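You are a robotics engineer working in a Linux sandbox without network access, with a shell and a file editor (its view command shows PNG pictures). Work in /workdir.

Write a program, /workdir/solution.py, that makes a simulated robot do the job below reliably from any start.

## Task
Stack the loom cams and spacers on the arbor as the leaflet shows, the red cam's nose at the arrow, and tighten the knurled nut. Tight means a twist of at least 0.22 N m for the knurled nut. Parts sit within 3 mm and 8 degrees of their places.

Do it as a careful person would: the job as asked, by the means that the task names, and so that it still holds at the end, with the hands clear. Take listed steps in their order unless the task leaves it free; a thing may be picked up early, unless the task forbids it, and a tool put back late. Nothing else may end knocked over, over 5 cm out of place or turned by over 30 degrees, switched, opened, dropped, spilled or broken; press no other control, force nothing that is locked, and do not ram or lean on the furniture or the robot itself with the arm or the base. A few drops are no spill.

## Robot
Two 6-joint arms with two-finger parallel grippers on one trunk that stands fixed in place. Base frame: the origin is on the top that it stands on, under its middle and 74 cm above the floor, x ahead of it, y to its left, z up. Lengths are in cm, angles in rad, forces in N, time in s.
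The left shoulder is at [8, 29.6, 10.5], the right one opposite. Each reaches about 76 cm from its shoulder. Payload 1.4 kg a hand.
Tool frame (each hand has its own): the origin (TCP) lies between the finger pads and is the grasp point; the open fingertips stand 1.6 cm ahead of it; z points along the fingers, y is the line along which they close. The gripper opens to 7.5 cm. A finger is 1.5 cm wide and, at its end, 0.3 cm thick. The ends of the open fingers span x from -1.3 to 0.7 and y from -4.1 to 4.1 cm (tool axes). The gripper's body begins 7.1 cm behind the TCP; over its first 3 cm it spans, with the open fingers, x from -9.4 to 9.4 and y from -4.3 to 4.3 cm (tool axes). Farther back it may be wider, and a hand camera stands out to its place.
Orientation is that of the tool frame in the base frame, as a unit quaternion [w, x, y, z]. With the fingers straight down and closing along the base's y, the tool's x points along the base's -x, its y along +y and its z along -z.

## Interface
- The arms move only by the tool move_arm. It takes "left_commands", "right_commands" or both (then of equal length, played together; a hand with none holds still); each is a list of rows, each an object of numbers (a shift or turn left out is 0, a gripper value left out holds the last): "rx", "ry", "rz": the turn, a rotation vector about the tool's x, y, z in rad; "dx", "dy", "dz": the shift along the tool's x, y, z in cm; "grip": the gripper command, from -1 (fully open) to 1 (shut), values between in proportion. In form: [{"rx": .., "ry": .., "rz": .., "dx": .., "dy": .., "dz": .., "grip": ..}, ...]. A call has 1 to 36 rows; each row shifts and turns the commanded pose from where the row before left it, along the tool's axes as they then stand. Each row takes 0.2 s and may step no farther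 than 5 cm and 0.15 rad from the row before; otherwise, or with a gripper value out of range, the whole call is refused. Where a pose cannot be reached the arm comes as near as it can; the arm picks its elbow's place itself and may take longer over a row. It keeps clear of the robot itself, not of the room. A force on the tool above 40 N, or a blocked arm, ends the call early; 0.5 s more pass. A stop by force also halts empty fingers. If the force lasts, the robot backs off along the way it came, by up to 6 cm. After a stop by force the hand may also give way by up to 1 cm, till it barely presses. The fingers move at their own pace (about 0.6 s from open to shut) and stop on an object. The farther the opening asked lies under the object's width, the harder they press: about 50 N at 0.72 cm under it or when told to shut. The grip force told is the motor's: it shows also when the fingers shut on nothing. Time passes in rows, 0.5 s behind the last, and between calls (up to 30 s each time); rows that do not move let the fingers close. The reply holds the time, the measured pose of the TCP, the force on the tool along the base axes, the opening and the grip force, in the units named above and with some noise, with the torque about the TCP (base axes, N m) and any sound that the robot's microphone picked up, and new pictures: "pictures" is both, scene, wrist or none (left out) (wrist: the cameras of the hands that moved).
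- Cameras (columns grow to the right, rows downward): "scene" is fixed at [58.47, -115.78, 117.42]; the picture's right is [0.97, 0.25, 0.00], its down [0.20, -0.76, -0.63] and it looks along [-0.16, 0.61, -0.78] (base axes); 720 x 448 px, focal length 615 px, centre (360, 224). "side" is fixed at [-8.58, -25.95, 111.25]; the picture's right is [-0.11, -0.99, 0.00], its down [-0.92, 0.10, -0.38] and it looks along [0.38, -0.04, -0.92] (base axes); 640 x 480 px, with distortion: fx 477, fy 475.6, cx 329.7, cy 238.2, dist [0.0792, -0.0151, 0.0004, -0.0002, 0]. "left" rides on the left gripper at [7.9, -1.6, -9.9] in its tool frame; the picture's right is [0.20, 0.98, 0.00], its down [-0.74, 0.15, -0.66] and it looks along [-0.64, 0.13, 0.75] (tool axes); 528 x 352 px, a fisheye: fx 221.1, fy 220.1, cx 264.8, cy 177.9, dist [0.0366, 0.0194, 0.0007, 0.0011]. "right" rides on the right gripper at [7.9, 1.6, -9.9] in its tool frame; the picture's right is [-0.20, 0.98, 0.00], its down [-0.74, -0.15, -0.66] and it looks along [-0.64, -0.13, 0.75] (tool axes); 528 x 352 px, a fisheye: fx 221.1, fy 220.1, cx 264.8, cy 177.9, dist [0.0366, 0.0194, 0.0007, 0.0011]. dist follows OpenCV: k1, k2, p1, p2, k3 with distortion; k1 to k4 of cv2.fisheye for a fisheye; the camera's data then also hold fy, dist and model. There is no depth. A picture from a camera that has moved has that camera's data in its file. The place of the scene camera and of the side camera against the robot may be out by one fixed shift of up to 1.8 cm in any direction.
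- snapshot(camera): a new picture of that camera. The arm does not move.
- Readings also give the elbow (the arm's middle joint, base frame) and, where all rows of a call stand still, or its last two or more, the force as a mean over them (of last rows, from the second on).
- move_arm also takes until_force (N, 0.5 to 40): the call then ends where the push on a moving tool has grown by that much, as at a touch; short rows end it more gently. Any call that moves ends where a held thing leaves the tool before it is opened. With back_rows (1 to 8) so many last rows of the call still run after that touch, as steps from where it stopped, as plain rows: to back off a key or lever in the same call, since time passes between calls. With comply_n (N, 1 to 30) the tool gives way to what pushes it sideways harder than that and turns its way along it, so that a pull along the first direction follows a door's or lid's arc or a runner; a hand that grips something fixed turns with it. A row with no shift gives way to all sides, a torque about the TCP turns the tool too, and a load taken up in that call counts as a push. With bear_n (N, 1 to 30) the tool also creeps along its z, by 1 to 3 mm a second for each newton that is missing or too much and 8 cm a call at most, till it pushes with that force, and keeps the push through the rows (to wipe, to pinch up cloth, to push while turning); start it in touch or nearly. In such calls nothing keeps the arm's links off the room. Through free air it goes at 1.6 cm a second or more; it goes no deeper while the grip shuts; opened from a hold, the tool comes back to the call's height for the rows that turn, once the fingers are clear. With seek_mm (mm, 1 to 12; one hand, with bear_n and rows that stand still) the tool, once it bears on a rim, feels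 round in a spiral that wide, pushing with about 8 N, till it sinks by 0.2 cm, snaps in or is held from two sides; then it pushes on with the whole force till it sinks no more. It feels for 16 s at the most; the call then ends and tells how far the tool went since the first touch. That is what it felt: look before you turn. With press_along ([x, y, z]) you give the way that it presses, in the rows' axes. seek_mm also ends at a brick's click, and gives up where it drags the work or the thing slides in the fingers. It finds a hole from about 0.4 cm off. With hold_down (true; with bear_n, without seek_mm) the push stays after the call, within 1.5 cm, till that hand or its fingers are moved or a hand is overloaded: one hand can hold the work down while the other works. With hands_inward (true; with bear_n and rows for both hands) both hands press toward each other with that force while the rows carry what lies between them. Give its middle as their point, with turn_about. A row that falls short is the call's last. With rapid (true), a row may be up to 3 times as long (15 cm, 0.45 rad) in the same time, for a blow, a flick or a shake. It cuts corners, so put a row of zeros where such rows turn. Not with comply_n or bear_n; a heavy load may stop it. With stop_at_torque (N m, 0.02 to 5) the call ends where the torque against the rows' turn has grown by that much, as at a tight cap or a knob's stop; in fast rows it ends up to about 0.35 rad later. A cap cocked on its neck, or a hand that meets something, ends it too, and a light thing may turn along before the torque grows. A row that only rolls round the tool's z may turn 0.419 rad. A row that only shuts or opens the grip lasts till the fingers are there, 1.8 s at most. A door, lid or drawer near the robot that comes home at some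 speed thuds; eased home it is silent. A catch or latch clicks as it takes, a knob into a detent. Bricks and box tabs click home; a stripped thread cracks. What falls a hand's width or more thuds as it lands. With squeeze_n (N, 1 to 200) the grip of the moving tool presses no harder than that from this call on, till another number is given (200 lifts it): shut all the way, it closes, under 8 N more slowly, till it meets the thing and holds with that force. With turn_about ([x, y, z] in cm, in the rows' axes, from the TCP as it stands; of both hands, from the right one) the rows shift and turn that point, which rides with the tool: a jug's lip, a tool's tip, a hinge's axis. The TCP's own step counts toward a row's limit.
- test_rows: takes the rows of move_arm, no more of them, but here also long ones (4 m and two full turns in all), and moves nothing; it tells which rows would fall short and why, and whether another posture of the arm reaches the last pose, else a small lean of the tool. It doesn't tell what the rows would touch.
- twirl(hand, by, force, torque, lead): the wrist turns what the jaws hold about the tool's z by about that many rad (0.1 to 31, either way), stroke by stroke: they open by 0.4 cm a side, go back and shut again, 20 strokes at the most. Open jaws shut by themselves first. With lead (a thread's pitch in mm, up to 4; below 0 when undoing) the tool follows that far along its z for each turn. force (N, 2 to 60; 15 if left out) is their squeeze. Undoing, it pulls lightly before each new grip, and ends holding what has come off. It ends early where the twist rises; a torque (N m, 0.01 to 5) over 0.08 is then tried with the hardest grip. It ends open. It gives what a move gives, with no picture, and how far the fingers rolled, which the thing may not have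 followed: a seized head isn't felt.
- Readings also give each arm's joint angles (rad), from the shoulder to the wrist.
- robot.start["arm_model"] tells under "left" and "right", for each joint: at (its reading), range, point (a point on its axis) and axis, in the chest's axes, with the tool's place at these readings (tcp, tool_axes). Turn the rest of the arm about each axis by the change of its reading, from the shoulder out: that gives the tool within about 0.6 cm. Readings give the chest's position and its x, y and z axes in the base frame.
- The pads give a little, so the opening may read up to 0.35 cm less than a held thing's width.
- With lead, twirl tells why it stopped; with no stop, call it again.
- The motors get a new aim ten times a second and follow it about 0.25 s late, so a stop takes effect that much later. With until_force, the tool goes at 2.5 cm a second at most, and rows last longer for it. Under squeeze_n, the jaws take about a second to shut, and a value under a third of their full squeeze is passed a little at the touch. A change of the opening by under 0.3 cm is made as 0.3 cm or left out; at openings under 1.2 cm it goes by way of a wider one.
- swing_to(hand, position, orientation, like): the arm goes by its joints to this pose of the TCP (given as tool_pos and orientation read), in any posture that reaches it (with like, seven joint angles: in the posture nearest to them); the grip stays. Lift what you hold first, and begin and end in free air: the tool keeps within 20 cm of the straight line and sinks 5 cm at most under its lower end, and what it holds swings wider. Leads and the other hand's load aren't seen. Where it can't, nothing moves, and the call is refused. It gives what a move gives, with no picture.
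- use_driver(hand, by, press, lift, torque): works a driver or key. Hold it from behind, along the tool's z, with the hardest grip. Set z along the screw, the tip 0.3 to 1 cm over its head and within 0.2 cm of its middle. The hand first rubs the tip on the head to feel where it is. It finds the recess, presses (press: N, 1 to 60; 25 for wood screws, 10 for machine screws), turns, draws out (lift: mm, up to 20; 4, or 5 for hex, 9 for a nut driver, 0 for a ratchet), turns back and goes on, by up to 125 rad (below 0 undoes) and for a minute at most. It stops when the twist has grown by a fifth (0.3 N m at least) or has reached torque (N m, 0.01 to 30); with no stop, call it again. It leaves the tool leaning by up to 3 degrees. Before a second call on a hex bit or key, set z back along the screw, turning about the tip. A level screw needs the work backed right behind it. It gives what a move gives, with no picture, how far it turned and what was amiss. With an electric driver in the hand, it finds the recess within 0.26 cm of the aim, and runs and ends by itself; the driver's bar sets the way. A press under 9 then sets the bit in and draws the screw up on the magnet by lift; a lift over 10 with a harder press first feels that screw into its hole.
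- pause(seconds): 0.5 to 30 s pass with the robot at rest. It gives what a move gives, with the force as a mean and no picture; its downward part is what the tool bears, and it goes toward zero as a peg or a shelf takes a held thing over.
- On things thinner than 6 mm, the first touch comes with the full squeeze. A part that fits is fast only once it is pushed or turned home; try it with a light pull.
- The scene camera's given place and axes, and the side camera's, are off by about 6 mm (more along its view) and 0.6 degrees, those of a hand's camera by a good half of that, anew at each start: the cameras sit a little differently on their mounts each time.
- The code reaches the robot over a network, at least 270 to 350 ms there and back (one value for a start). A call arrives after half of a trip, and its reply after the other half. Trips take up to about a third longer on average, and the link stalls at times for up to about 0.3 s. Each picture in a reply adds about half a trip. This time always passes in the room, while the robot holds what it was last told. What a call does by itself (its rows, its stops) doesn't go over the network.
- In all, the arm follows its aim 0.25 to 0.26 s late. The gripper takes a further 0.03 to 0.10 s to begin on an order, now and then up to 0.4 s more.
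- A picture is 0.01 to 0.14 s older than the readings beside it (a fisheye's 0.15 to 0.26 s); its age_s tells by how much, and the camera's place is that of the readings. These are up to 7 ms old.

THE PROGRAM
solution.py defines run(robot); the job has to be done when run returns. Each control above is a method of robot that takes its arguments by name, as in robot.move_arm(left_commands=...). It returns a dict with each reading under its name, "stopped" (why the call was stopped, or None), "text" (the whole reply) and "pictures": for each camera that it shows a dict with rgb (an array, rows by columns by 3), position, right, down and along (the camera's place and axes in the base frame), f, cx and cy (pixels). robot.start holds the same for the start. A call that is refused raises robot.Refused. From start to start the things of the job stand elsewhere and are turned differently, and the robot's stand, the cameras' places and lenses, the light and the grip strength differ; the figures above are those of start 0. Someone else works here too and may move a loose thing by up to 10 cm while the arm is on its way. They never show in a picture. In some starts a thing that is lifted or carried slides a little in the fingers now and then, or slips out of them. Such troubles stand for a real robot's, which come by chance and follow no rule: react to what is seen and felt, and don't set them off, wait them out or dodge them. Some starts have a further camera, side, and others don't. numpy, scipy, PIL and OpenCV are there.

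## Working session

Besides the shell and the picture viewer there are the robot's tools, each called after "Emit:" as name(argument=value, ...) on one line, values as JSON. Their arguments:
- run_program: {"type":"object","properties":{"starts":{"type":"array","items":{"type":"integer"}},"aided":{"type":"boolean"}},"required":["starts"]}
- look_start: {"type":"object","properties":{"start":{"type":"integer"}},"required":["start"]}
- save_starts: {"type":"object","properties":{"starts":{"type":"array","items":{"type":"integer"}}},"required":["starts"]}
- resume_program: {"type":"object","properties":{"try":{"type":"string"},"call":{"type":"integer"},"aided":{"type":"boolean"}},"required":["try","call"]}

Start 0 reads:
t: 0.0
left_tool_pos: [29.96, 24.33, 14.43]
left_orientation: [-0.005, 0.003, 1.0, -0.004]
left_force: [-0.7, -0.1, 0.0]
left_ft_torque: [0.01, 0.01, 0.02]
left_gripper_width: 7.5
left_gripper_force: 0.1
left_joint angles: [0.192, 0.075, 0.0, 1.672, 1.403, 1.56, 0.187]
left_elbow: [9.91, 29.2, 36.81]
right_tool_pos: [18.74, -63.05, 11.52]
right_orientation: [-0.003, 0.011, 1.0, -0.002]
right_force: [-0.3, 0.3, -0.5]
right_ft_torque: [-0.02, 0.03, 0.02]
right_gripper_width: 7.5
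right_gripper_force: 0.0
right_joint angles: [-1.089, 0.391, 0.0, 1.396, 1.354, 1.578, -1.07]
right_elbow: [11.59, -40.7, 34.91]
chest position: [-0.01, -0.0, 10.48]
chest axes: [[1.0, 0.0, 0.0], [0.0, 1.0, 0.0], [0.0, 0.0, 1.0]]
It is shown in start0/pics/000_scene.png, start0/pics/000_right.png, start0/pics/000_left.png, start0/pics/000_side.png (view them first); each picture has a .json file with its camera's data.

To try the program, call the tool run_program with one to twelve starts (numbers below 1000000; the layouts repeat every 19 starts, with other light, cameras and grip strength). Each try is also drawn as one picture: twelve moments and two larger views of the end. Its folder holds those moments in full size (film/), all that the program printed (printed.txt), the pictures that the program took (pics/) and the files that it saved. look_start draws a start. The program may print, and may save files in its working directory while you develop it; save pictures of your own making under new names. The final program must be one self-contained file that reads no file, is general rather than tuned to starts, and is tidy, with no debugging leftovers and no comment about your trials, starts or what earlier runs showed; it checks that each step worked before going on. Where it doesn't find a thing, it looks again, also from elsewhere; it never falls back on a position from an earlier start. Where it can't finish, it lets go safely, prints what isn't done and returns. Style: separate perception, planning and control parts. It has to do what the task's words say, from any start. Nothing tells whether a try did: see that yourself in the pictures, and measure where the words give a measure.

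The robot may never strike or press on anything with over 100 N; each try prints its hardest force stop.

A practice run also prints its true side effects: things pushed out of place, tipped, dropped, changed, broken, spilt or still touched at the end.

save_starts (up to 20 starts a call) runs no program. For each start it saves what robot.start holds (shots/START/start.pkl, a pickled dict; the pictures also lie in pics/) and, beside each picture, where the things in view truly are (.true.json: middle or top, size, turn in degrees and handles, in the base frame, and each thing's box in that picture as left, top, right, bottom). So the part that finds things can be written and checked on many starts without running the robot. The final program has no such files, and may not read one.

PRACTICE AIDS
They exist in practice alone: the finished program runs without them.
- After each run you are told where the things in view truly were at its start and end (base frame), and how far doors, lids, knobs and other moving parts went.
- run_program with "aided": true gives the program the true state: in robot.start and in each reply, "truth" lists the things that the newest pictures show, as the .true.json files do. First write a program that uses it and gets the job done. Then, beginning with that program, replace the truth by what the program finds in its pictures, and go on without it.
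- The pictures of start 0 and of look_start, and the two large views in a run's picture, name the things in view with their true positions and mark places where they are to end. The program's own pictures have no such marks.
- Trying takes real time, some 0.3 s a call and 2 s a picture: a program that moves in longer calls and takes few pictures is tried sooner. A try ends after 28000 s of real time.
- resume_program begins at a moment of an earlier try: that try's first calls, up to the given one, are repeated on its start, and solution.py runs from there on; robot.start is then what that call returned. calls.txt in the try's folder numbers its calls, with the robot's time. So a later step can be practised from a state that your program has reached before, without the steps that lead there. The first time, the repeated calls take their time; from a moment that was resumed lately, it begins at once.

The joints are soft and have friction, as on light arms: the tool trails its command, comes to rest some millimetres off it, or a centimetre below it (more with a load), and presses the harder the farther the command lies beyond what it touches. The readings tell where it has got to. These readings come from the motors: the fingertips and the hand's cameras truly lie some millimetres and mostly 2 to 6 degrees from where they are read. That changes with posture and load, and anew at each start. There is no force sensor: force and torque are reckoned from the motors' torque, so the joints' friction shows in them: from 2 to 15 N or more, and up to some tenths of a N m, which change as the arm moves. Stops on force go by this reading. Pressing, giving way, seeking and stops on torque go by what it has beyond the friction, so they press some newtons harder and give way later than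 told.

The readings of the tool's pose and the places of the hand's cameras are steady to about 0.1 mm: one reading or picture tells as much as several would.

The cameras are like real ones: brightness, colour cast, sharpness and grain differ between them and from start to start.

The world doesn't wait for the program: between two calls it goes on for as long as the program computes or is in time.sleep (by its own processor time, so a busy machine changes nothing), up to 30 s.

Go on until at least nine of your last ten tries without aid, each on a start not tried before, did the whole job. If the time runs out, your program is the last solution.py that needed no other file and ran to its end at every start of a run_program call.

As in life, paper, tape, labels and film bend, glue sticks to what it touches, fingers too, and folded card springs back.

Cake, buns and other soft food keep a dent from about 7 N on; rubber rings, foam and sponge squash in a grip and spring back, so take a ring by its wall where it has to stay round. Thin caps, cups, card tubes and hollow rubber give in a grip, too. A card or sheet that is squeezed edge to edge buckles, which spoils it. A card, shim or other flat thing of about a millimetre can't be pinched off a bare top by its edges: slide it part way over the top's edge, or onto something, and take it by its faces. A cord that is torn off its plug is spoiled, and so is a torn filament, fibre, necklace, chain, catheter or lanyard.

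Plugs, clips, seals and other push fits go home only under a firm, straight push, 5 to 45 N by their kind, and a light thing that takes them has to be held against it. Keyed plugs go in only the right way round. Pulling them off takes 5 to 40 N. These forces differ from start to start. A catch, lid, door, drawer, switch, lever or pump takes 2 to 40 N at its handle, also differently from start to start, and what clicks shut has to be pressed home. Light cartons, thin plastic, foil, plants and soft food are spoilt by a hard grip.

```bash
cd /workdir; ls -laR . | head -50; for f in start0/pics/*.json; do echo $f; cat $f; echo; done; nproc; free -g; python3 --version
```

```text
.:
total 16
drwxr-xr-x  4 agent agent 4096 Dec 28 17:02 .
drwxr-xr-x 22 root  root  4096 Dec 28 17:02 ..
drwxr-xr-x  2 agent agent 4096 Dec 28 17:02 pics
drwxr-xr-x  3 agent agent 4096 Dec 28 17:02 start0

./pics:
total 8
drwxr-xr-x 2 agent agent 4096 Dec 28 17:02 .
drwxr-xr-x 4 agent agent 4096 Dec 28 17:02 ..

./start0:
total 12
drwxr-xr-x 3 agent agent 4096 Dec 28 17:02 .
drwxr-xr-x 4 agent agent 4096 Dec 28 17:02 ..
drwxr-xr-x 2 agent agent 4096 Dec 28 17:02 pics

./start0/pics:
total 1288
drwxr-xr-x 2 agent agent   4096 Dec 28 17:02 .
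drwxr-xr-x 3 agent agent   4096 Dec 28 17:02 ..
-rw-r--r-- 1 agent agent    271 Jan  1  1970 000_left.json
-rw-r--r-- 1 agent agent 211091 Jan  1  1970 000_left.png
-rw-r--r-- 1 agent agent    271 Jan  1  1970 000_right.json
-rw-r--r-- 1 agent agent 240417 Jan  1  1970 000_right.png
-rw-r--r-- 1 agent agent    196 Jan  1  1970 000_scene.json
-rw-r--r-- 1 agent agent 464473 Jan  1  1970 000_scene.png
-rw-r--r-- 1 agent agent    276 Jan  1  1970 000_side.json
-rw-r--r-- 1 agent agent 371858 Jan  1  1970 000_side.png
start0/pics/000_left.json
{"position": [22.23, 22.86, 24.49], "right": [-0.1984, 0.9801, -0.0075], "down": [0.7456, 0.1559, 0.6479], "along": [0.6362, 0.1229, -0.7617], "f": 221.1, "cx": 264.8, "cy": 177.9, "fy": 220.1, "dist": [0.0366, 0.0194, 0.0007, 0.0011], "model": "fisheye", "age_s": 0.185}
start0/pics/000_right.json
{"position": [11.02, -61.11, 21.56], "right": [0.2218, 0.975, -0.0058], "down": [0.7389, -0.1642, 0.6535], "along": [0.6363, -0.1492, -0.7568], "f": 221.1, "cx": 264.8, "cy": 177.9, "fy": 220.1, "dist": [0.0366, 0.0194, 0.0007, 0.0011], "model": "fisheye", "age_s": 0.24}
start0/pics/000_scene.json
{"position": [58.47, -115.78, 117.42], "right": [0.9677, 0.2521, 0.0], "down": [0.1967, -0.755, -0.6255], "along": [-0.1577, 0.6053, -0.7802], "f": 615.4, "cx": 360.0, "cy": 224.0, "age_s": 0.087}
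start0/pics/000_side.json
{"position": [-8.58, -25.95, 111.25], "right": [-0.1134, -0.9935, 0.0], "down": [-0.9182, 0.1048, -0.382], "along": [0.3795, -0.0433, -0.9242], "f": 477.0, "cx": 329.7, "cy": 238.2, "fy": 475.6, "dist": [0.0792, -0.0151, 0.0004, -0.0002, 0], "model": "radial", "age_s": 0.089}
2
               total        used        free      shared  buff/cache   available
Mem:               3           0           3           0           0           3
Swap:              0           0           0
Python 3.13.15
```

View /workdir/start0/pics/000_scene.png

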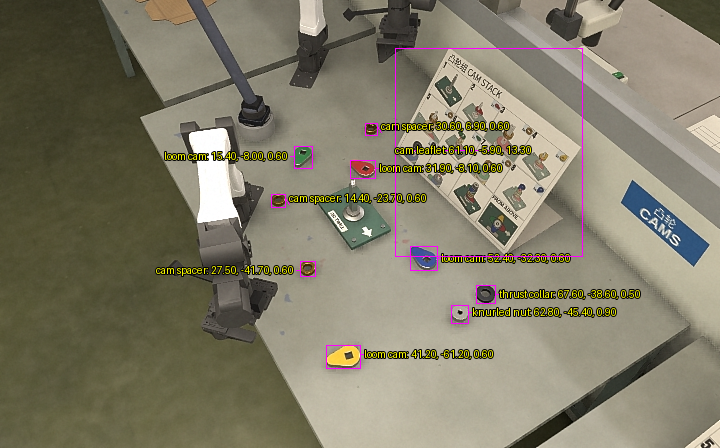

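View /workdir/start0/pics/000_right.png

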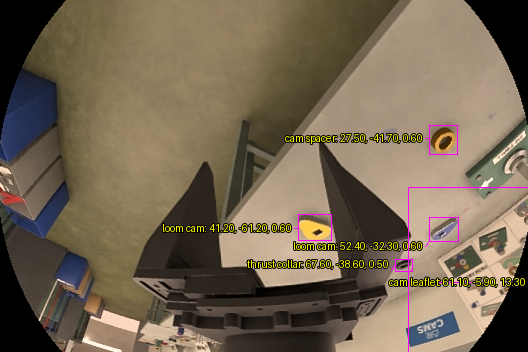

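View /workdir/start0/pics/000_left.png

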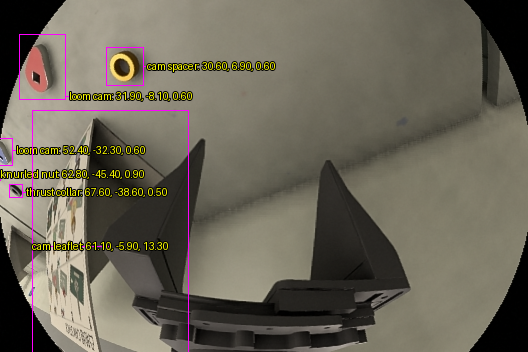

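View /workdir/start0/pics/000_side.png

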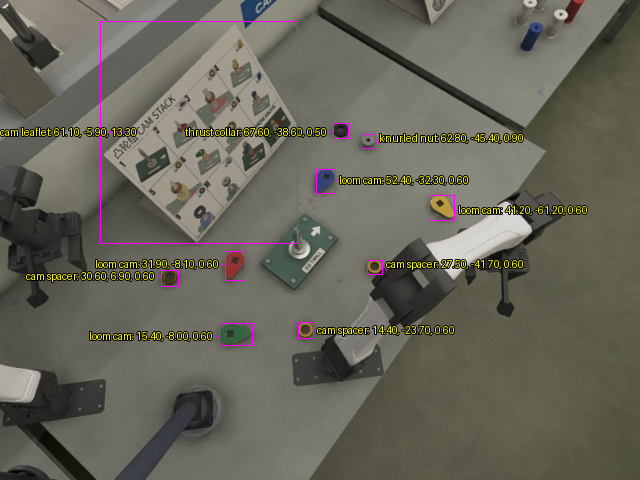

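Emit:
save_starts(starts=[0,1,2,3,4,5,6,7,8,9,10,11,12,13,14,15,16,17,18])

```text
shots/0: start.pkl, pics/000_scene.true.json, pics/000_right.true.json, pics/000_left.true.json, pics/000_side.true.json
shots/1: start.pkl, pics/000_scene.true.json, pics/000_right.true.json, pics/000_left.true.json, pics/000_side.true.json
shots/2: start.pkl, pics/000_scene.true.json, pics/000_right.true.json, pics/000_left.true.json, pics/000_side.true.json
shots/3: start.pkl, pics/000_scene.true.json, pics/000_right.true.json, pics/000_left.true.json, pics/000_side.true.json
shots/4: start.pkl, pics/000_scene.true.json, pics/000_right.true.json, pics/000_left.true.json, pics/000_side.true.json
shots/5: start.pkl, pics/000_scene.true.json, pics/000_right.true.json, pics/000_left.true.json, pics/000_side.true.json
shots/6: start.pkl, pics/000_scene.true.json, pics/000_right.true.json, pics/000_left.true.json, pics/000_side.true.json
shots/7: start.pkl, pics/000_scene.true.json, pics/000_right.true.json, pics/000_left.true.json, pics/000_side.true.json
shots/8: start.pkl, pics/000_scene.true.json, pics/000_right.true.json, pics/000_left.true.json, pics/000_side.true.json
shots/9: start.pkl, pics/000_scene.true.json, pics/000_right.true.json, pics/000_left.true.json, pics/000_side.true.json
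shots/10: start.pkl, pics/000_scene.true.json, pics/000_right.true.json, pics/000_left.true.json, pics/000_side.true.json
shots/11: start.pkl, pics/000_scene.true.json, pics/000_right.true.json, pics/000_left.true.json, pics/000_side.true.json
shots/12: start.pkl, pics/000_scene.true.json, pics/000_right.true.json, pics/000_left.true.json, pics/000_side.true.json
shots/13: start.pkl, pics/000_scene.true.json, pics/000_right.true.json, pics/000_left.true.json, pics/000_side.true.json
shots/14: start.pkl, pics/000_scene.true.json, pics/000_right.true.json, pics/000_left.true.json, pics/000_side.true.json
shots/15: start.pkl, pics/000_scene.true.json, pics/000_right.true.json, pics/000_left.true.json, pics/000_side.true.json
shots/16: start.pkl, pics/000_scene.true.json, pics/000_right.true.json, pics/000_left.true.json, pics/000_side.true.json
shots/17: start.pkl, pics/000_scene.true.json, pics/000_right.true.json, pics/000_left.true.json, pics/000_side.true.json
shots/18: start.pkl, pics/000_scene.true.json, pics/000_right.true.json, pics/000_left.true.json, pics/000_side.true.json
```

```bash
cd /workdir; ls shots/0 shots/0/pics; cat shots/0/pics/000_scene.true.json; echo; python3 -c "
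import pickle
d=pickle.load(open('shots/0/start.pkl','rb'))
for k,v in d.items():
    if k=='pictures':
        for c,p in v.items():
            print(c,{a:(b.shape if a=='rgb' else b) for a,b in p.items()})
    else: print(k,repr(v))
"; pip list 2>/dev/null
```

```text
shots/0:
pics
start.pkl

shots/0/pics:
000_left.json
000_left.png
000_left.true.json
000_right.json
000_right.png
000_right.true.json
000_scene.json
000_scene.png
000_scene.true.json
000_side.json
000_side.png
000_side.true.json
{"time_s": 0.0, "things": [{"name": "loom cam", "centre": [31.9, -8.1, 0.6], "size": [7.0, 4.6, 1.2], "yaw": 159.0, "tilt": 0, "foot_top_z": [0.0, 1.2], "box": [350, 160, 375, 178]}, {"name": "cam spacer", "centre": [14.4, -23.7, 0.6], "size": [3.4, 3.4, 1.2], "yaw": -11.0, "tilt": 0, "foot_top_z": [0.0, 1.2], "box": [271, 194, 285, 207]}, {"name": "loom cam", "centre": [41.2, -61.2, 0.6], "size": [7.0, 4.6, 1.2], "yaw": -150.0, "tilt": 0, "foot_top_z": [0.0, 1.2], "box": [326, 345, 360, 368]}, {"name": "cam spacer", "centre": [30.6, 6.9, 0.6], "size": [3.4, 3.4, 1.2], "yaw": 32.0, "tilt": 0, "foot_top_z": [0.0, 1.2], "box": [365, 123, 377, 135]}, {"name": "loom cam", "centre": [15.4, -8.0, 0.6], "size": [7.0, 4.6, 1.2], "yaw": -93.0, "tilt": 0, "foot_top_z": [0.0, 1.2], "box": [294, 146, 312, 168]}, {"name": "cam spacer", "centre": [27.5, -41.7, 0.6], "size": [3.4, 3.4, 1.2], "yaw": -22.0, "tilt": 0, "foot_top_z": [0.0, 1.2], "box": [300, 261, 315, 276]}, {"name": "loom cam", "centre": [52.4, -32.3, 0.6], "size": [7.0, 4.6, 1.2], "yaw": 149.0, "tilt": 0, "foot_top_z": [0.0, 1.2], "box": [410, 246, 437, 270]}, {"name": "thrust collar", "centre": [67.6, -38.6, 0.5], "size": [4.2, 4.2, 1.0], "yaw": -156.0, "tilt": 0, "foot_top_z": [0.0, 1.0], "box": [476, 285, 495, 303]}, {"name":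 "knurled nut", "centre": [62.8, -45.4, 0.9], "size": [3.5, 3.5, 1.8], "yaw": 67.0, "tilt": 0, "foot_top_z": [0.0, 1.8], "box": [451, 305, 468, 323]}, {"name": "cam leaflet", "centre": [61.1, -5.9, 13.3], "size": [42.0, 19.3, 26.5], "yaw": -41.0, "tilt": 0, "foot_top_z": [0.0, 26.5], "box": [395, 48, 582, 256]}]}
stopped None
text 't: 0.0\nleft_tool_pos: [29.96, 24.33, 14.43]\nleft_orientation: [-0.005, 0.003, 1.0, -0.004]\nleft_force: [-0.7, -0.1, 0.0]\nleft_ft_torque: [0.01, 0.01, 0.02]\nleft_gripper_width: 7.5\nleft_gripper_force: 0.1\nleft_joint angles: [0.192, 0.075, 0.0, 1.672, 1.403, 1.56, 0.187]\nleft_elbow: [9.91, 29.2, 36.81]\nright_tool_pos: [18.74, -63.05, 11.52]\nright_orientation: [-0.003, 0.011, 1.0, -0.002]\nright_force: [-0.3, 0.3, -0.5]\nright_ft_torque: [-0.02, 0.03, 0.02]\nright_gripper_width: 7.5\nright_gripper_force: 0.0\nright_joint angles: [-1.089, 0.391, 0.0, 1.396, 1.354, 1.578, -1.07]\nright_elbow: [11.59, -40.7, 34.91]\nchest position: [-0.01, -0.0, 10.48]\nchest axes: [[1.0, 0.0, 0.0], [0.0, 1.0, 0.0], [0.0, 0.0, 1.0]]'
t 0.0
left_tool_pos [29.96, 24.33, 14.43]
left_orientation [-0.005, 0.003, 1.0, -0.004]
left_force [-0.7, -0.1, 0.0]
left_ft_torque [0.01, 0.01, 0.02]
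left_gripper_width 7.5
left_gripper_force 0.1
left_joint angles [0.192, 0.075, 0.0, 1.672, 1.403, 1.56, 0.187]
left_elbow [9.91, 29.2, 36.81]
right_tool_pos [18.74, -63.05, 11.52]
right_orientation [-0.003, 0.011, 1.0, -0.002]
right_force [-0.3, 0.3, -0.5]
right_ft_torque [-0.02, 0.03, 0.02]
right_gripper_width 7.5
right_gripper_force 0.0
right_joint angles [-1.089, 0.391, 0.0, 1.396, 1.354, 1.578, -1.07]
right_elbow [11.59, -40.7, 34.91]
chest position [-0.01, -0.0, 10.48]
chest axes [[1.0, 0.0, 0.0], [0.0, 1.0, 0.0], [0.0, 0.0, 1.0]]
scene {'position': array([  58.47, -115.78,  117.42]), 'right': array([0.9677, 0.2521, 0.    ]), 'down': array([ 0.1967, -0.755 , -0.6255]), 'along': array([-0.1577,  0.6053, -0.7802]), 'f': 615.4, 'cx': 360.0, 'cy': 224.0, 'age_s': 0.087, 'rgb': (448, 720, 3)}
right {'position': array([ 11.02, -61.11,  21.56]), 'right': array([ 0.2218,  0.975 , -0.0058]), 'down': array([ 0.7389, -0.1642,  0.6535]), 'along': array([ 0.6363, -0.1492, -0.7568]), 'f': 221.1, 'cx': 264.8, 'cy': 177.9, 'fy': 220.1, 'dist': array([0.0366, 0.0194, 0.0007, 0.0011]), 'model': 'fisheye', 'age_s': 0.24, 'rgb': (352, 528, 3)}
left {'position': array([22.23, 22.86, 24.49]), 'right': array([-0.1984,  0.9801, -0.0075]), 'down': array([0.7456, 0.1559, 0.6479]), 'along': array([ 0.6362,  0.1229, -0.7617]), 'f': 221.1, 'cx': 264.8, 'cy': 177.9, 'fy': 220.1, 'dist': array([0.0366, 0.0194, 0.0007, 0.0011]), 'model': 'fisheye', 'age_s': 0.185, 'rgb': (352, 528, 3)}
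side {'position': array([ -8.58, -25.95, 111.25]), 'right': array([-0.1134, -0.9935,  0.    ]), 'down': array([-0.9182,  0.1048, -0.382 ]), 'along': array([ 0.3795, -0.0433, -0.9242]), 'f': 477.0, 'cx': 329.7, 'cy': 238.2, 'fy': 475.6, 'dist': array([ 0.0792, -0.0151,  0.0004, -0.0002,  0.    ]), 'model': 'radial', 'age_s': 0.089, 'rgb': (480, 640, 3)}
arm_model {'left': {'at': [0.19268, 0.07487, 0.0, 1.67272, 1.40272, 1.56015, 0.18692], 'range': [[-2.58309, 3.01942], [-1.53589, 2.05949], [0.0, 0.0], [0.03491, 3.05433], [-1.53589, 1.53589], [0.03491, 3.10669], [-2.05949, 2.05949]], 'point': [[6.0, 30.0, -4.09], [7.96, 29.61, 0.0], [7.96, 29.61, 0.0], [9.9, 29.24, 26.33], [34.61, 24.42, 27.93], [38.42, 23.67, 20.49], [34.51, 24.4, 17.0]], 'axis': [[0.0, 0.0, -1.0], [0.1915, 0.9815, 0.0], [0.0, 0.0, 0.0], [0.1915, 0.9815, 0.0], [0.1915, 0.9815, 0.0], [0.9815, -0.1915, -0.0087], [0.0106, 0.0088, 0.9999]], 'slides': [False, False, False, False, False, False, False], 'tcp': [29.97, 24.31, 3.94], 'tool_axes': [[-0.9999, 0.0057, 0.0106], [0.0056, 0.9999, -0.0088], [-0.0106, -0.0088, -0.9999]]}, 'right': {'at': [-1.08996, 0.39095, 0.0, 1.39609, 1.35368, 1.57795, -1.06954], 'range': [[-2.58309, 3.01942], [-1.53589, 2.05949], [0.0, 0.0], [0.03491, 3.05433], [-1.53589, 1.53589], [0.03491, 3.10669], [-2.05949, 2.05949]], 'point': [[6.0, -30.0, -4.09], [6.93, -31.77, 0.0], [6.93, -31.77, 0.0], [11.58, -40.69, 24.41], [23.25, -63.05, 25.01], [25.07, -66.56, 17.62], [23.23, -63.07, 14.08]], 'axis': [[0.0, 0.0, 1.0], [0.8866, 0.4626, 0.0], [0.0, 0.0, 0.0], [0.8866, 0.4626, 0.0], [0.8866, 0.4626, 0.0], [-0.4626, 0.8866, -0.0009], [-0.0059, -0.0041, -1.0]], 'slides': [False, False, False, False, False, False, False], 'tcp': [18.75, -63.04, 1.01], 'tool_axes': [[-0.9998, 0.0204, 0.0058], [0.0204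, 0.9998, -0.0042], [-0.0059, -0.0041, -1.0]]}}
```

View /workdir/v/sc0.png

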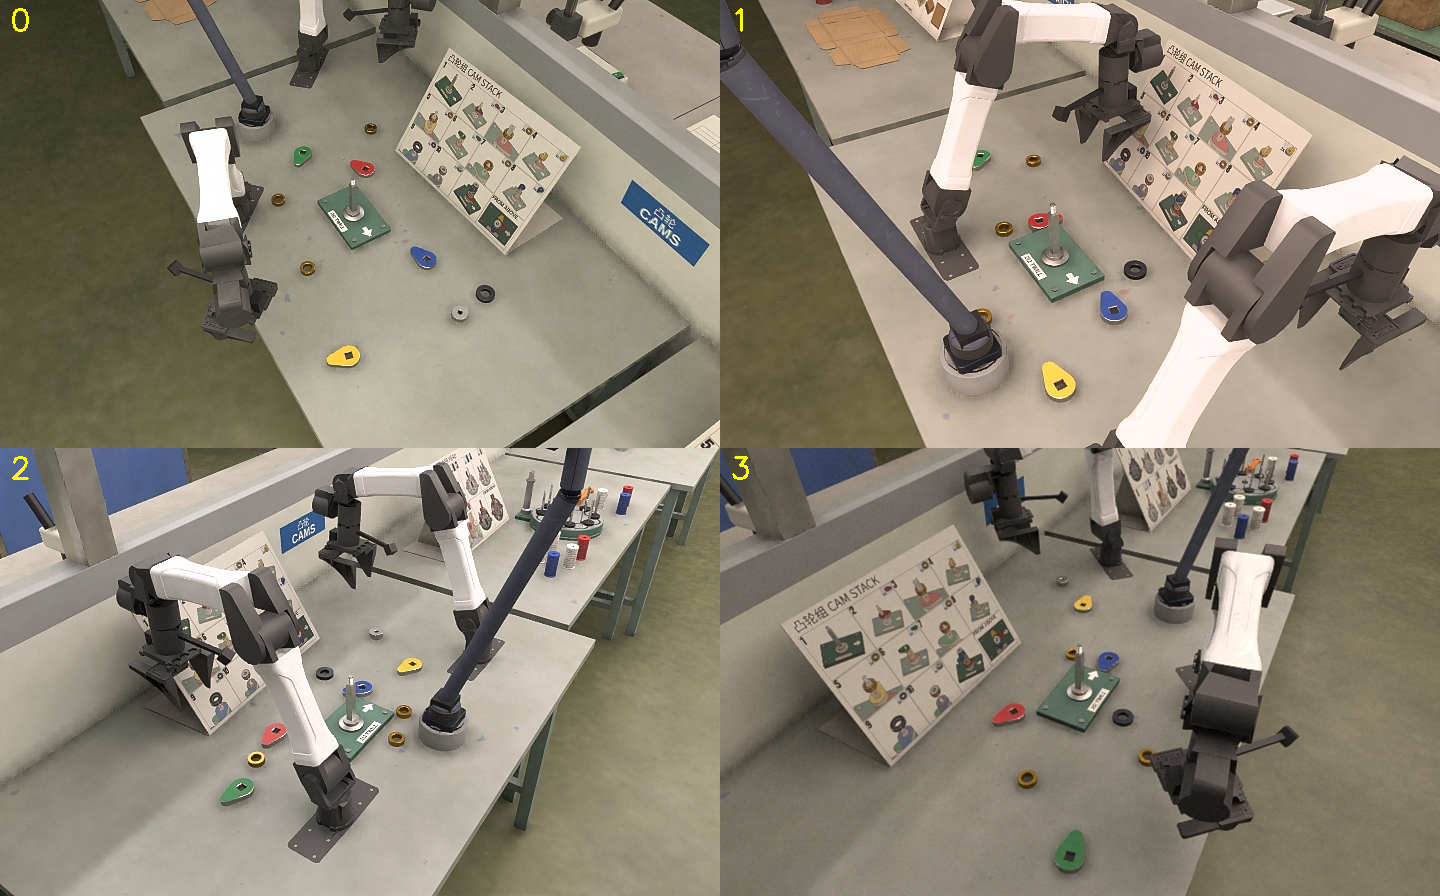

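View /workdir/v/sc1.png

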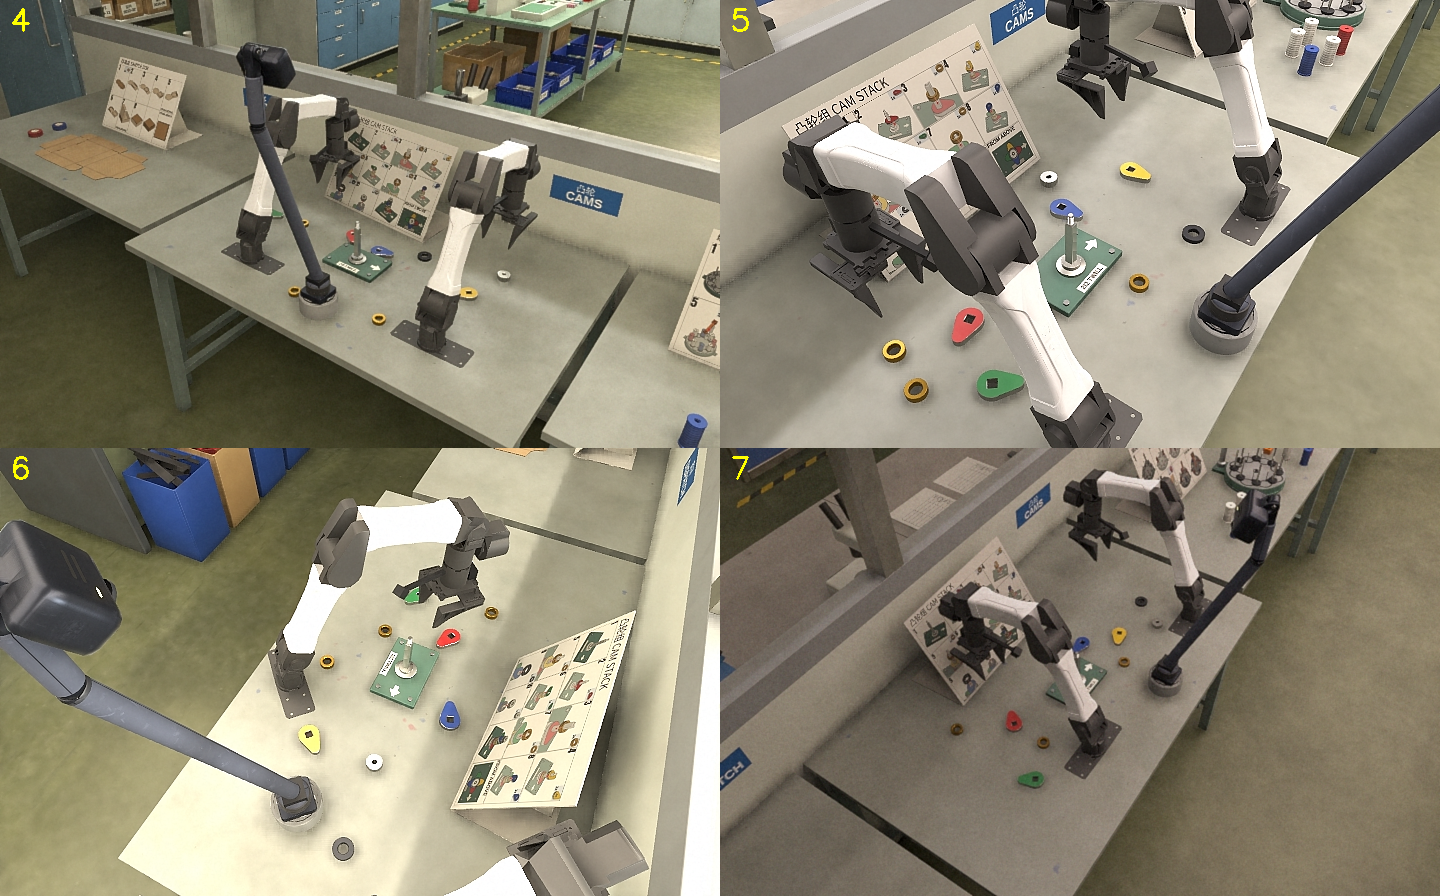

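View /workdir/v/sc2.png

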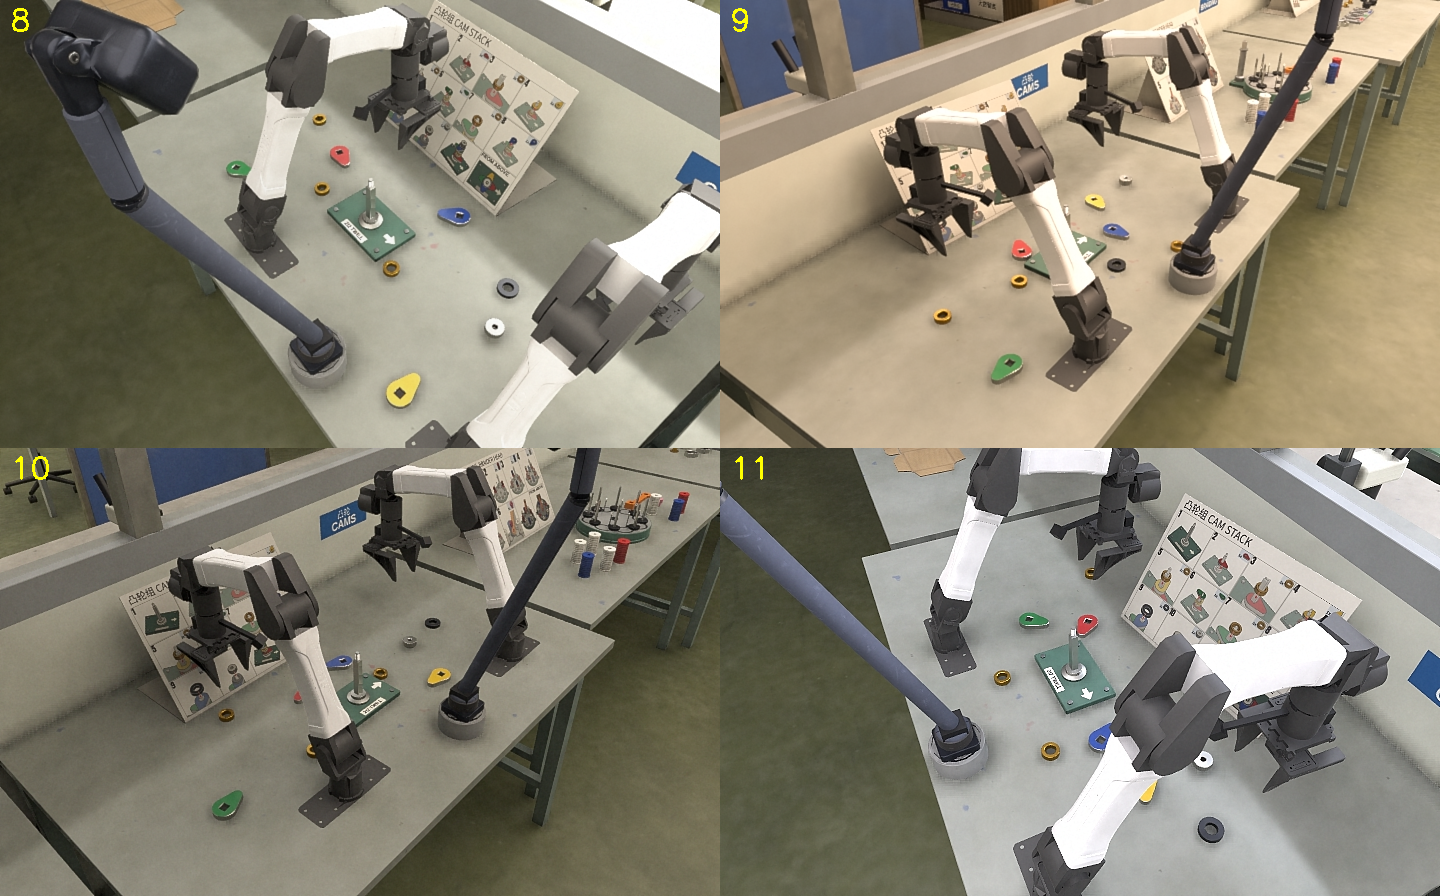

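View /workdir/v/sc3.png

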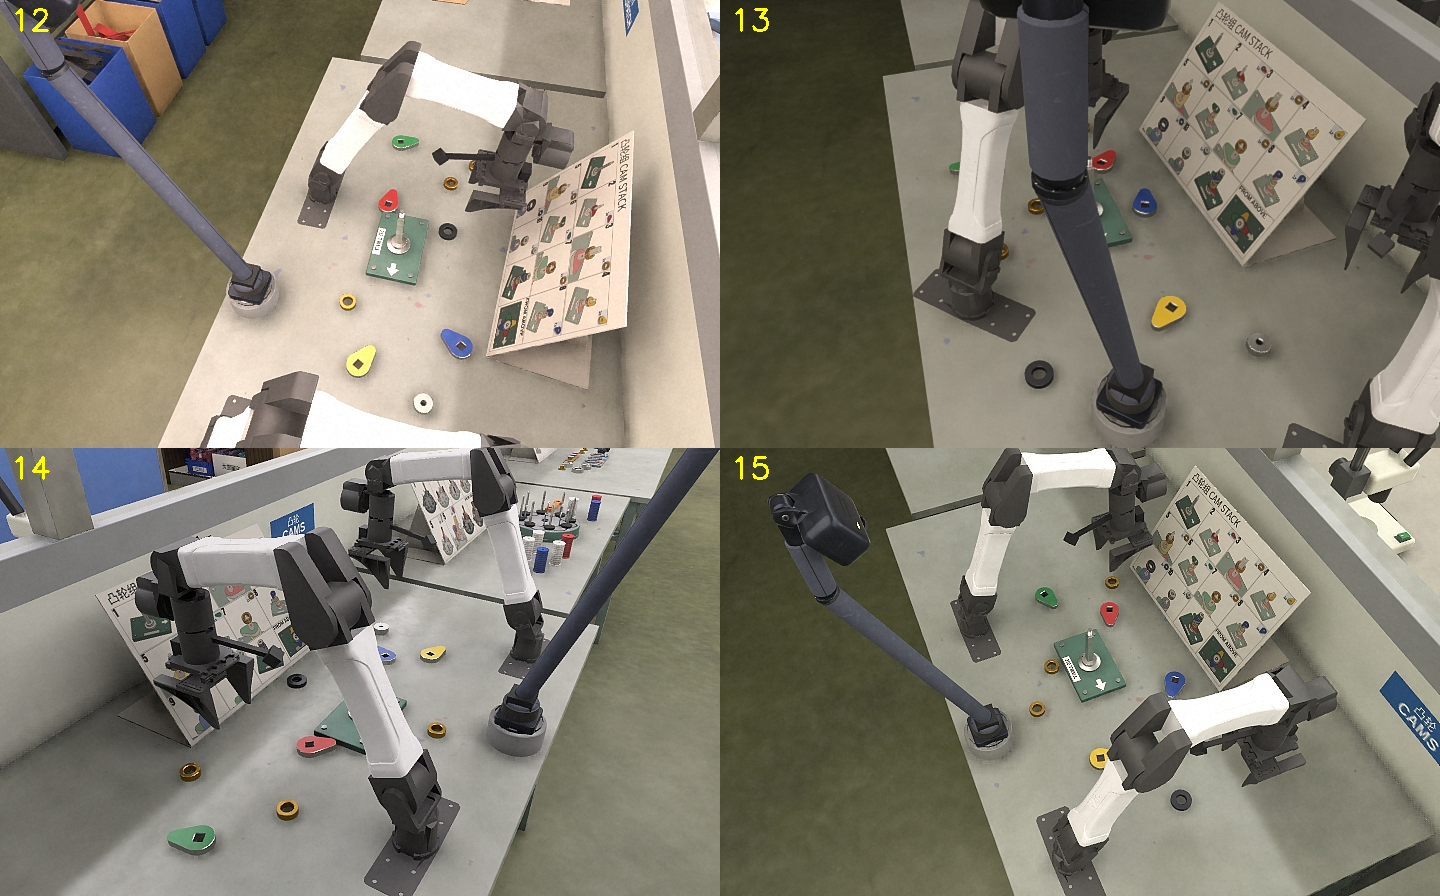

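View /workdir/v/sc4.png

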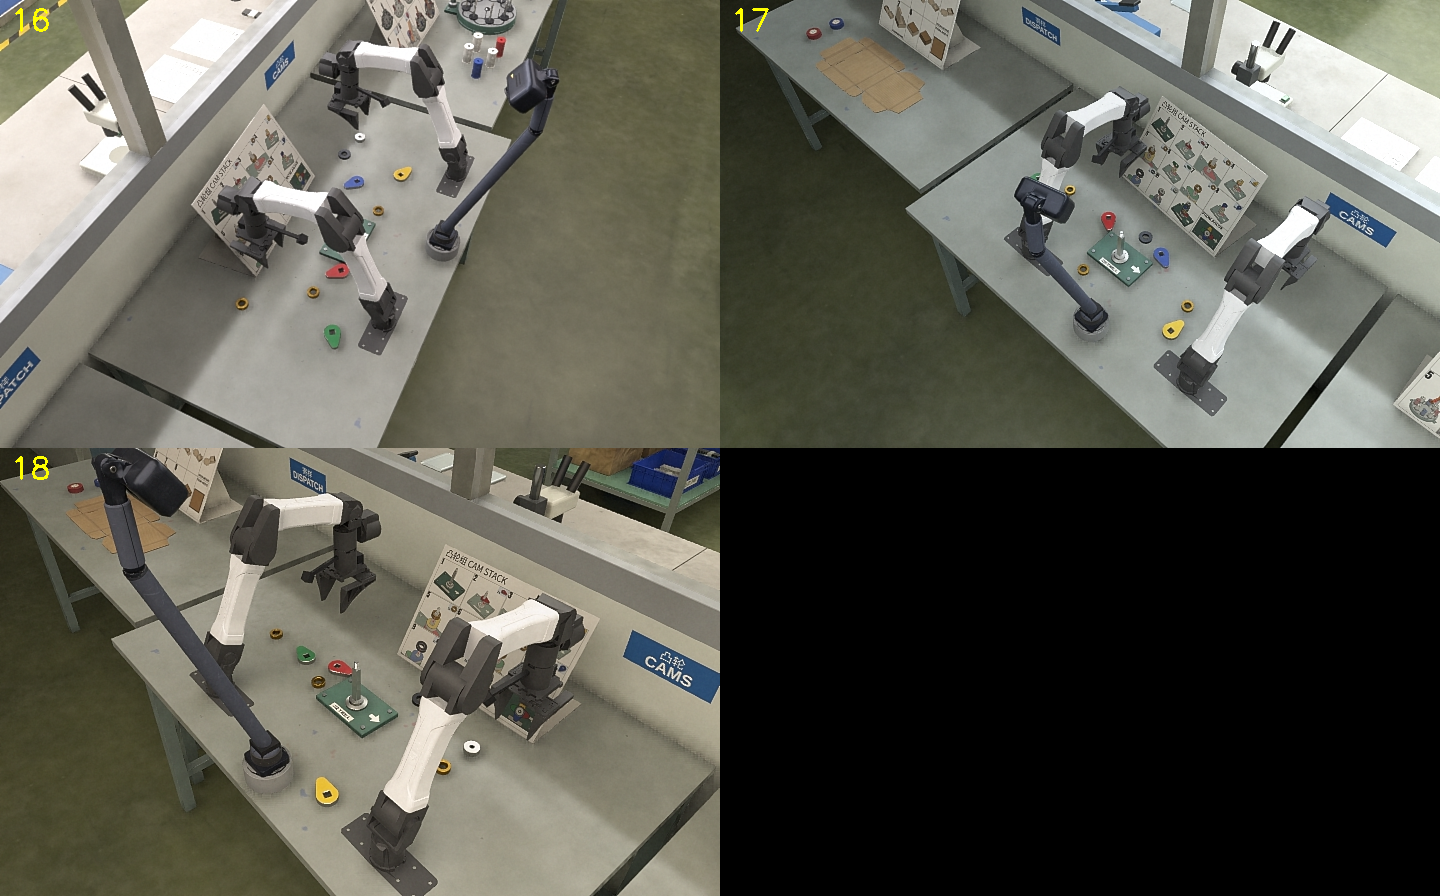

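```bash
cd /workdir; python3 -c "
import pickle,cv2,numpy as np,json,glob
ims=[]
for s in range(19):
    d=pickle.load(open(f'shots/{s}/start.pkl','rb'))
    p=d['pictures']['side']
    th={}
    for f in glob.glob(f'shots/{s}/pics/*.true.json'):
        for t in json.load(open(f))['things']:
            th[(t['name'],tuple(t['centre']))]=t
    print(s,p['position'],p['f'], len(th))
    print('   ',' | '.join(f\"{t['name'].split()[-1]} {t['centre'][0]:.0f},{t['centre'][1]:.0f} {t['yaw']:.0f}\" for k,t in sorted(th.items())))
    im=p['rgb'][:,:,::-1].copy()
    cv2.putText(im,str(s),(10,30),0,1,(0,255,255),2)
    ims.append(im)
ims+= [ims[0]*0]*5
for k in range(4):
    a=ims[6*k:6*k+6]
    cv2.imwrite(f'v/sd{k}.png',np.vstack([np.hstack(a[:3]),np.hstack(a[3:])]))
"
```

```text
0 [ -8.58 -25.95 111.25] 477.0 10
    leaflet 61,-6 -41 | spacer 14,-24 -11 | spacer 28,-42 -22 | spacer 31,7 32 | nut 63,-45 67 | cam 15,-8 -93 | cam 32,-8 159 | cam 41,-61 -150 | cam 52,-32 149 | collar 68,-39 -156
1 [-21.98  -6.42 142.97] 641.3 10
    leaflet 55,15 -95 | spacer 5,8 155 | spacer 18,27 -36 | spacer 34,45 157 | nut 37,-11 157 | cam 9,-9 89 | cam 23,52 -130 | cam 24,-1 77 | cam 26,25 -15 | collar 33,4 -1
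2 [ -9.96 -12.95 101.03] 548.8 10
    leaflet 51,7 -86 | spacer 7,7 102 | spacer 10,-1 -44 | spacer 27,27 5 | nut 31,-24 110 | cam 17,-16 74 | cam 23,-2 54 | cam 24,36 80 | cam 29,20 97 | collar 33,-3 -74
3 [ 21.48  54.96 110.48] 418.9 9
    spacer 25,42 -144 | spacer 30,9 140 | spacer 48,40 166 | nut 23,-22 -33 | cam 21,-10 -125 | cam 23,14 50 | cam 44,56 -123 | cam 48,24 19 | collar 26,31 -166
4 [ -3.47  -0.23 109.36] 574.5 10
    leaflet 54,15 -96 | spacer 1,9 9 | spacer 5,-15 -170 | spacer 29,30 -46 | nut 40,-32 -72 | cam 27,-28 126 | cam 27,42 -73 | cam 30,1 -78 | cam 32,13 -145 | collar 36,-10 -43
5 [ -0.38 -14.75 100.71] 547.0 10
    leaflet 60,3 -91 | spacer 15,-0 157 | spacer 32,36 80 | spacer 40,33 -38 | nut 44,-13 -59 | cam 22,28 -140 | cam 31,-25 179 | cam 34,24 105 | cam 36,-8 -177 | collar 13,-16 150
6 [ 14.68  66.97 136.34] 641.3 10
    leaflet 50,-4 -138 | spacer 16,32 102 | spacer 32,36 -102 | spacer 60,32 -121 | nut 17,3 118 | cam 6,13 -85 | cam 37,9 65 | cam 44,44 -168 | cam 46,28 -161 | collar 6,-11 131
7 [ 18.87  55.15 141.53] 641.3 10
    leaflet 55,18 -88 | spacer 14,-0 -143 | spacer 18,37 -113 | spacer 41,46 -14 | nut 13,-20 -159 | cam 14,48 33 | cam 21,-9 113 | cam 29,1 90 | cam 29,35 -41 | collar 23,-26 92
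8 [ -6.89  33.85 112.43] 464.7 10
    leaflet 60,25 -93 | spacer 23,7 -135 | spacer 24,34 -119 | spacer 38,54 -133 | nut 29,-15 -61 | cam 8,-13 7 | cam 13,50 -63 | cam 34,39 -105 | cam 42,9 129 | collar 38,-10 153
9 [-12.89  24.81 142.11] 641.3 10
    leaflet 60,4 -96 | spacer 8,-9 -154 | spacer 30,22 -61 | spacer 35,40 -37 | nut 34,-28 176 | cam 16,43 92 | cam 23,-6 176 | cam 34,-14 153 | cam 37,13 -39 | collar 16,5 153
10 [-68.89 145.78  61.4 ] 641.3 10
    leaflet 55,18 -89 | spacer 18,27 136 | spacer 25,-2 -129 | spacer 40,32 -131 | nut 28,-17 69 | cam 13,-10 90 | cam 20,48 -79 | cam 33,15 93 | cam 35,2 67 | collar 29,-29 -55
11 [ 29.45  -7.32 112.87] 553.0 10
    leaflet 57,2 -80 | spacer 13,15 -35 | spacer 15,-6 -141 | spacer 45,39 145 | nut 39,-20 -5 | cam 26,-8 28 | cam 26,28 -40 | cam 27,-20 -117 | cam 36,22 -136 | collar 33,-32 -130
12 [-30.63  95.26 155.83] 641.3 10
    leaflet 60,19 -95 | spacer 19,3 -115 | spacer 36,40 -139 | spacer 41,47 -176 | nut 38,-13 151 | cam 22,51 19 | cam 22,31 84 | cam 25,-8 63 | cam 42,-0 149 | collar 37,26 -1
13 [ 42.25   1.29 146.41] 641.3 10
    leaflet 54,3 -131 | spacer 17,32 152 | spacer 30,32 68 | spacer 56,36 153 | nut 19,-13 -132 | cam 18,2 168 | cam 33,51 125 | cam 40,15 24 | cam 48,27 -5 | collar -0,14 -28
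14 [  0.71   0.58 108.35] 540.3 10
    leaflet 59,10 -90 | spacer 13,6 62 | spacer 26,35 145 | spacer 44,36 -45 | nut 40,-23 64 | cam 24,-19 -110 | cam 30,20 -142 | cam 34,-13 -29 | cam 34,46 25 | collar 45,5 11
15 [ -9.65   3.28 100.51] 629.3 10
    leaflet 59,12 -87 | spacer 12,3 -112 | spacer 19,12 -71 | spacer 42,30 -169 | nut 36,-16 -144 | cam 21,-14 -15 | cam 25,31 -73 | cam 37,20 -113 | cam 42,-4 -130 | collar 31,-28 -40
16 [-140.13  145.38   78.56] 641.3 10
    leaflet 56,12 -86 | spacer 23,-5 -46 | spacer 28,30 -46 | spacer 44,42 -150 | nut 41,-31 66 | cam 16,40 126 | cam 22,-22 -113 | cam 24,21 44 | cam 35,-12 53 | collar 43,-22 -92
17 [-12.81   8.72 109.  ] 553.8 10
    leaflet 54,9 -97 | spacer 11,14 -11 | spacer 23,-16 156 | spacer 30,38 -44 | nut 44,-24 -122 | cam 15,-17 -8 | cam 26,50 154 | cam 30,21 -135 | cam 31,-0 -120 | collar 33,8 -170
18 [-10.04 -16.92 106.66] 499.4 10
    leaflet 58,-8 -88 | spacer 25,16 114 | spacer 28,39 72 | spacer 29,-22 -148 | nut 37,-22 -130 | cam 6,-11 72 | cam 29,27 78 | cam 32,17 -75 | cam 37,-13 32 | collar 40,-4 -35
```

View /workdir/v/sd0.png

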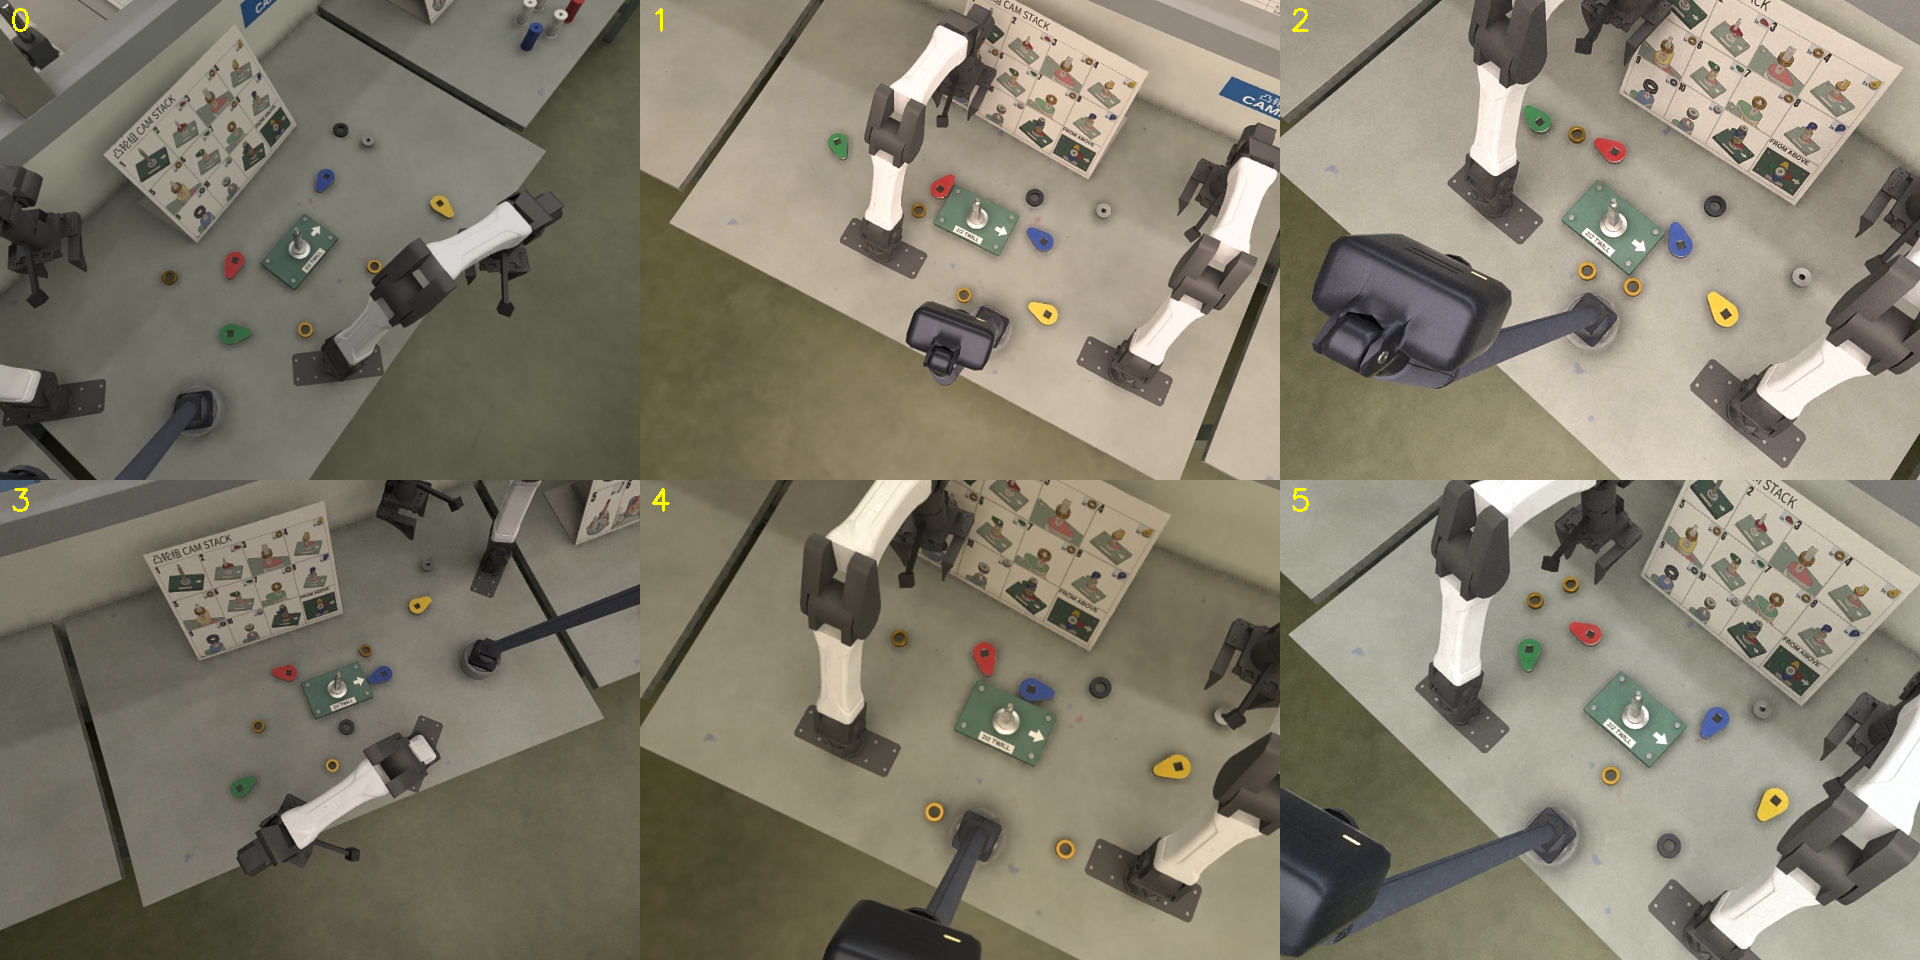

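```bash
cd /workdir; python3 -c "
import pickle,cv2,numpy as np,json,glob
d=pickle.load(open('shots/13/start.pkl','rb'))
im=d['pictures']['scene']['rgb'][:,:,::-1]
src=np.float32([[497,2],[645,120],[526,265],[416,136]])
dst=np.float32([[0,0],[1400,0],[1400,1000],[0,1000]])
cv2.imwrite('v/leaf.png',cv2.warpPerspective(im,cv2.getPerspectiveTransform(src,dst),(1400,1000),flags=cv2.INTER_CUBIC))
"
```

```text
(no output)
```

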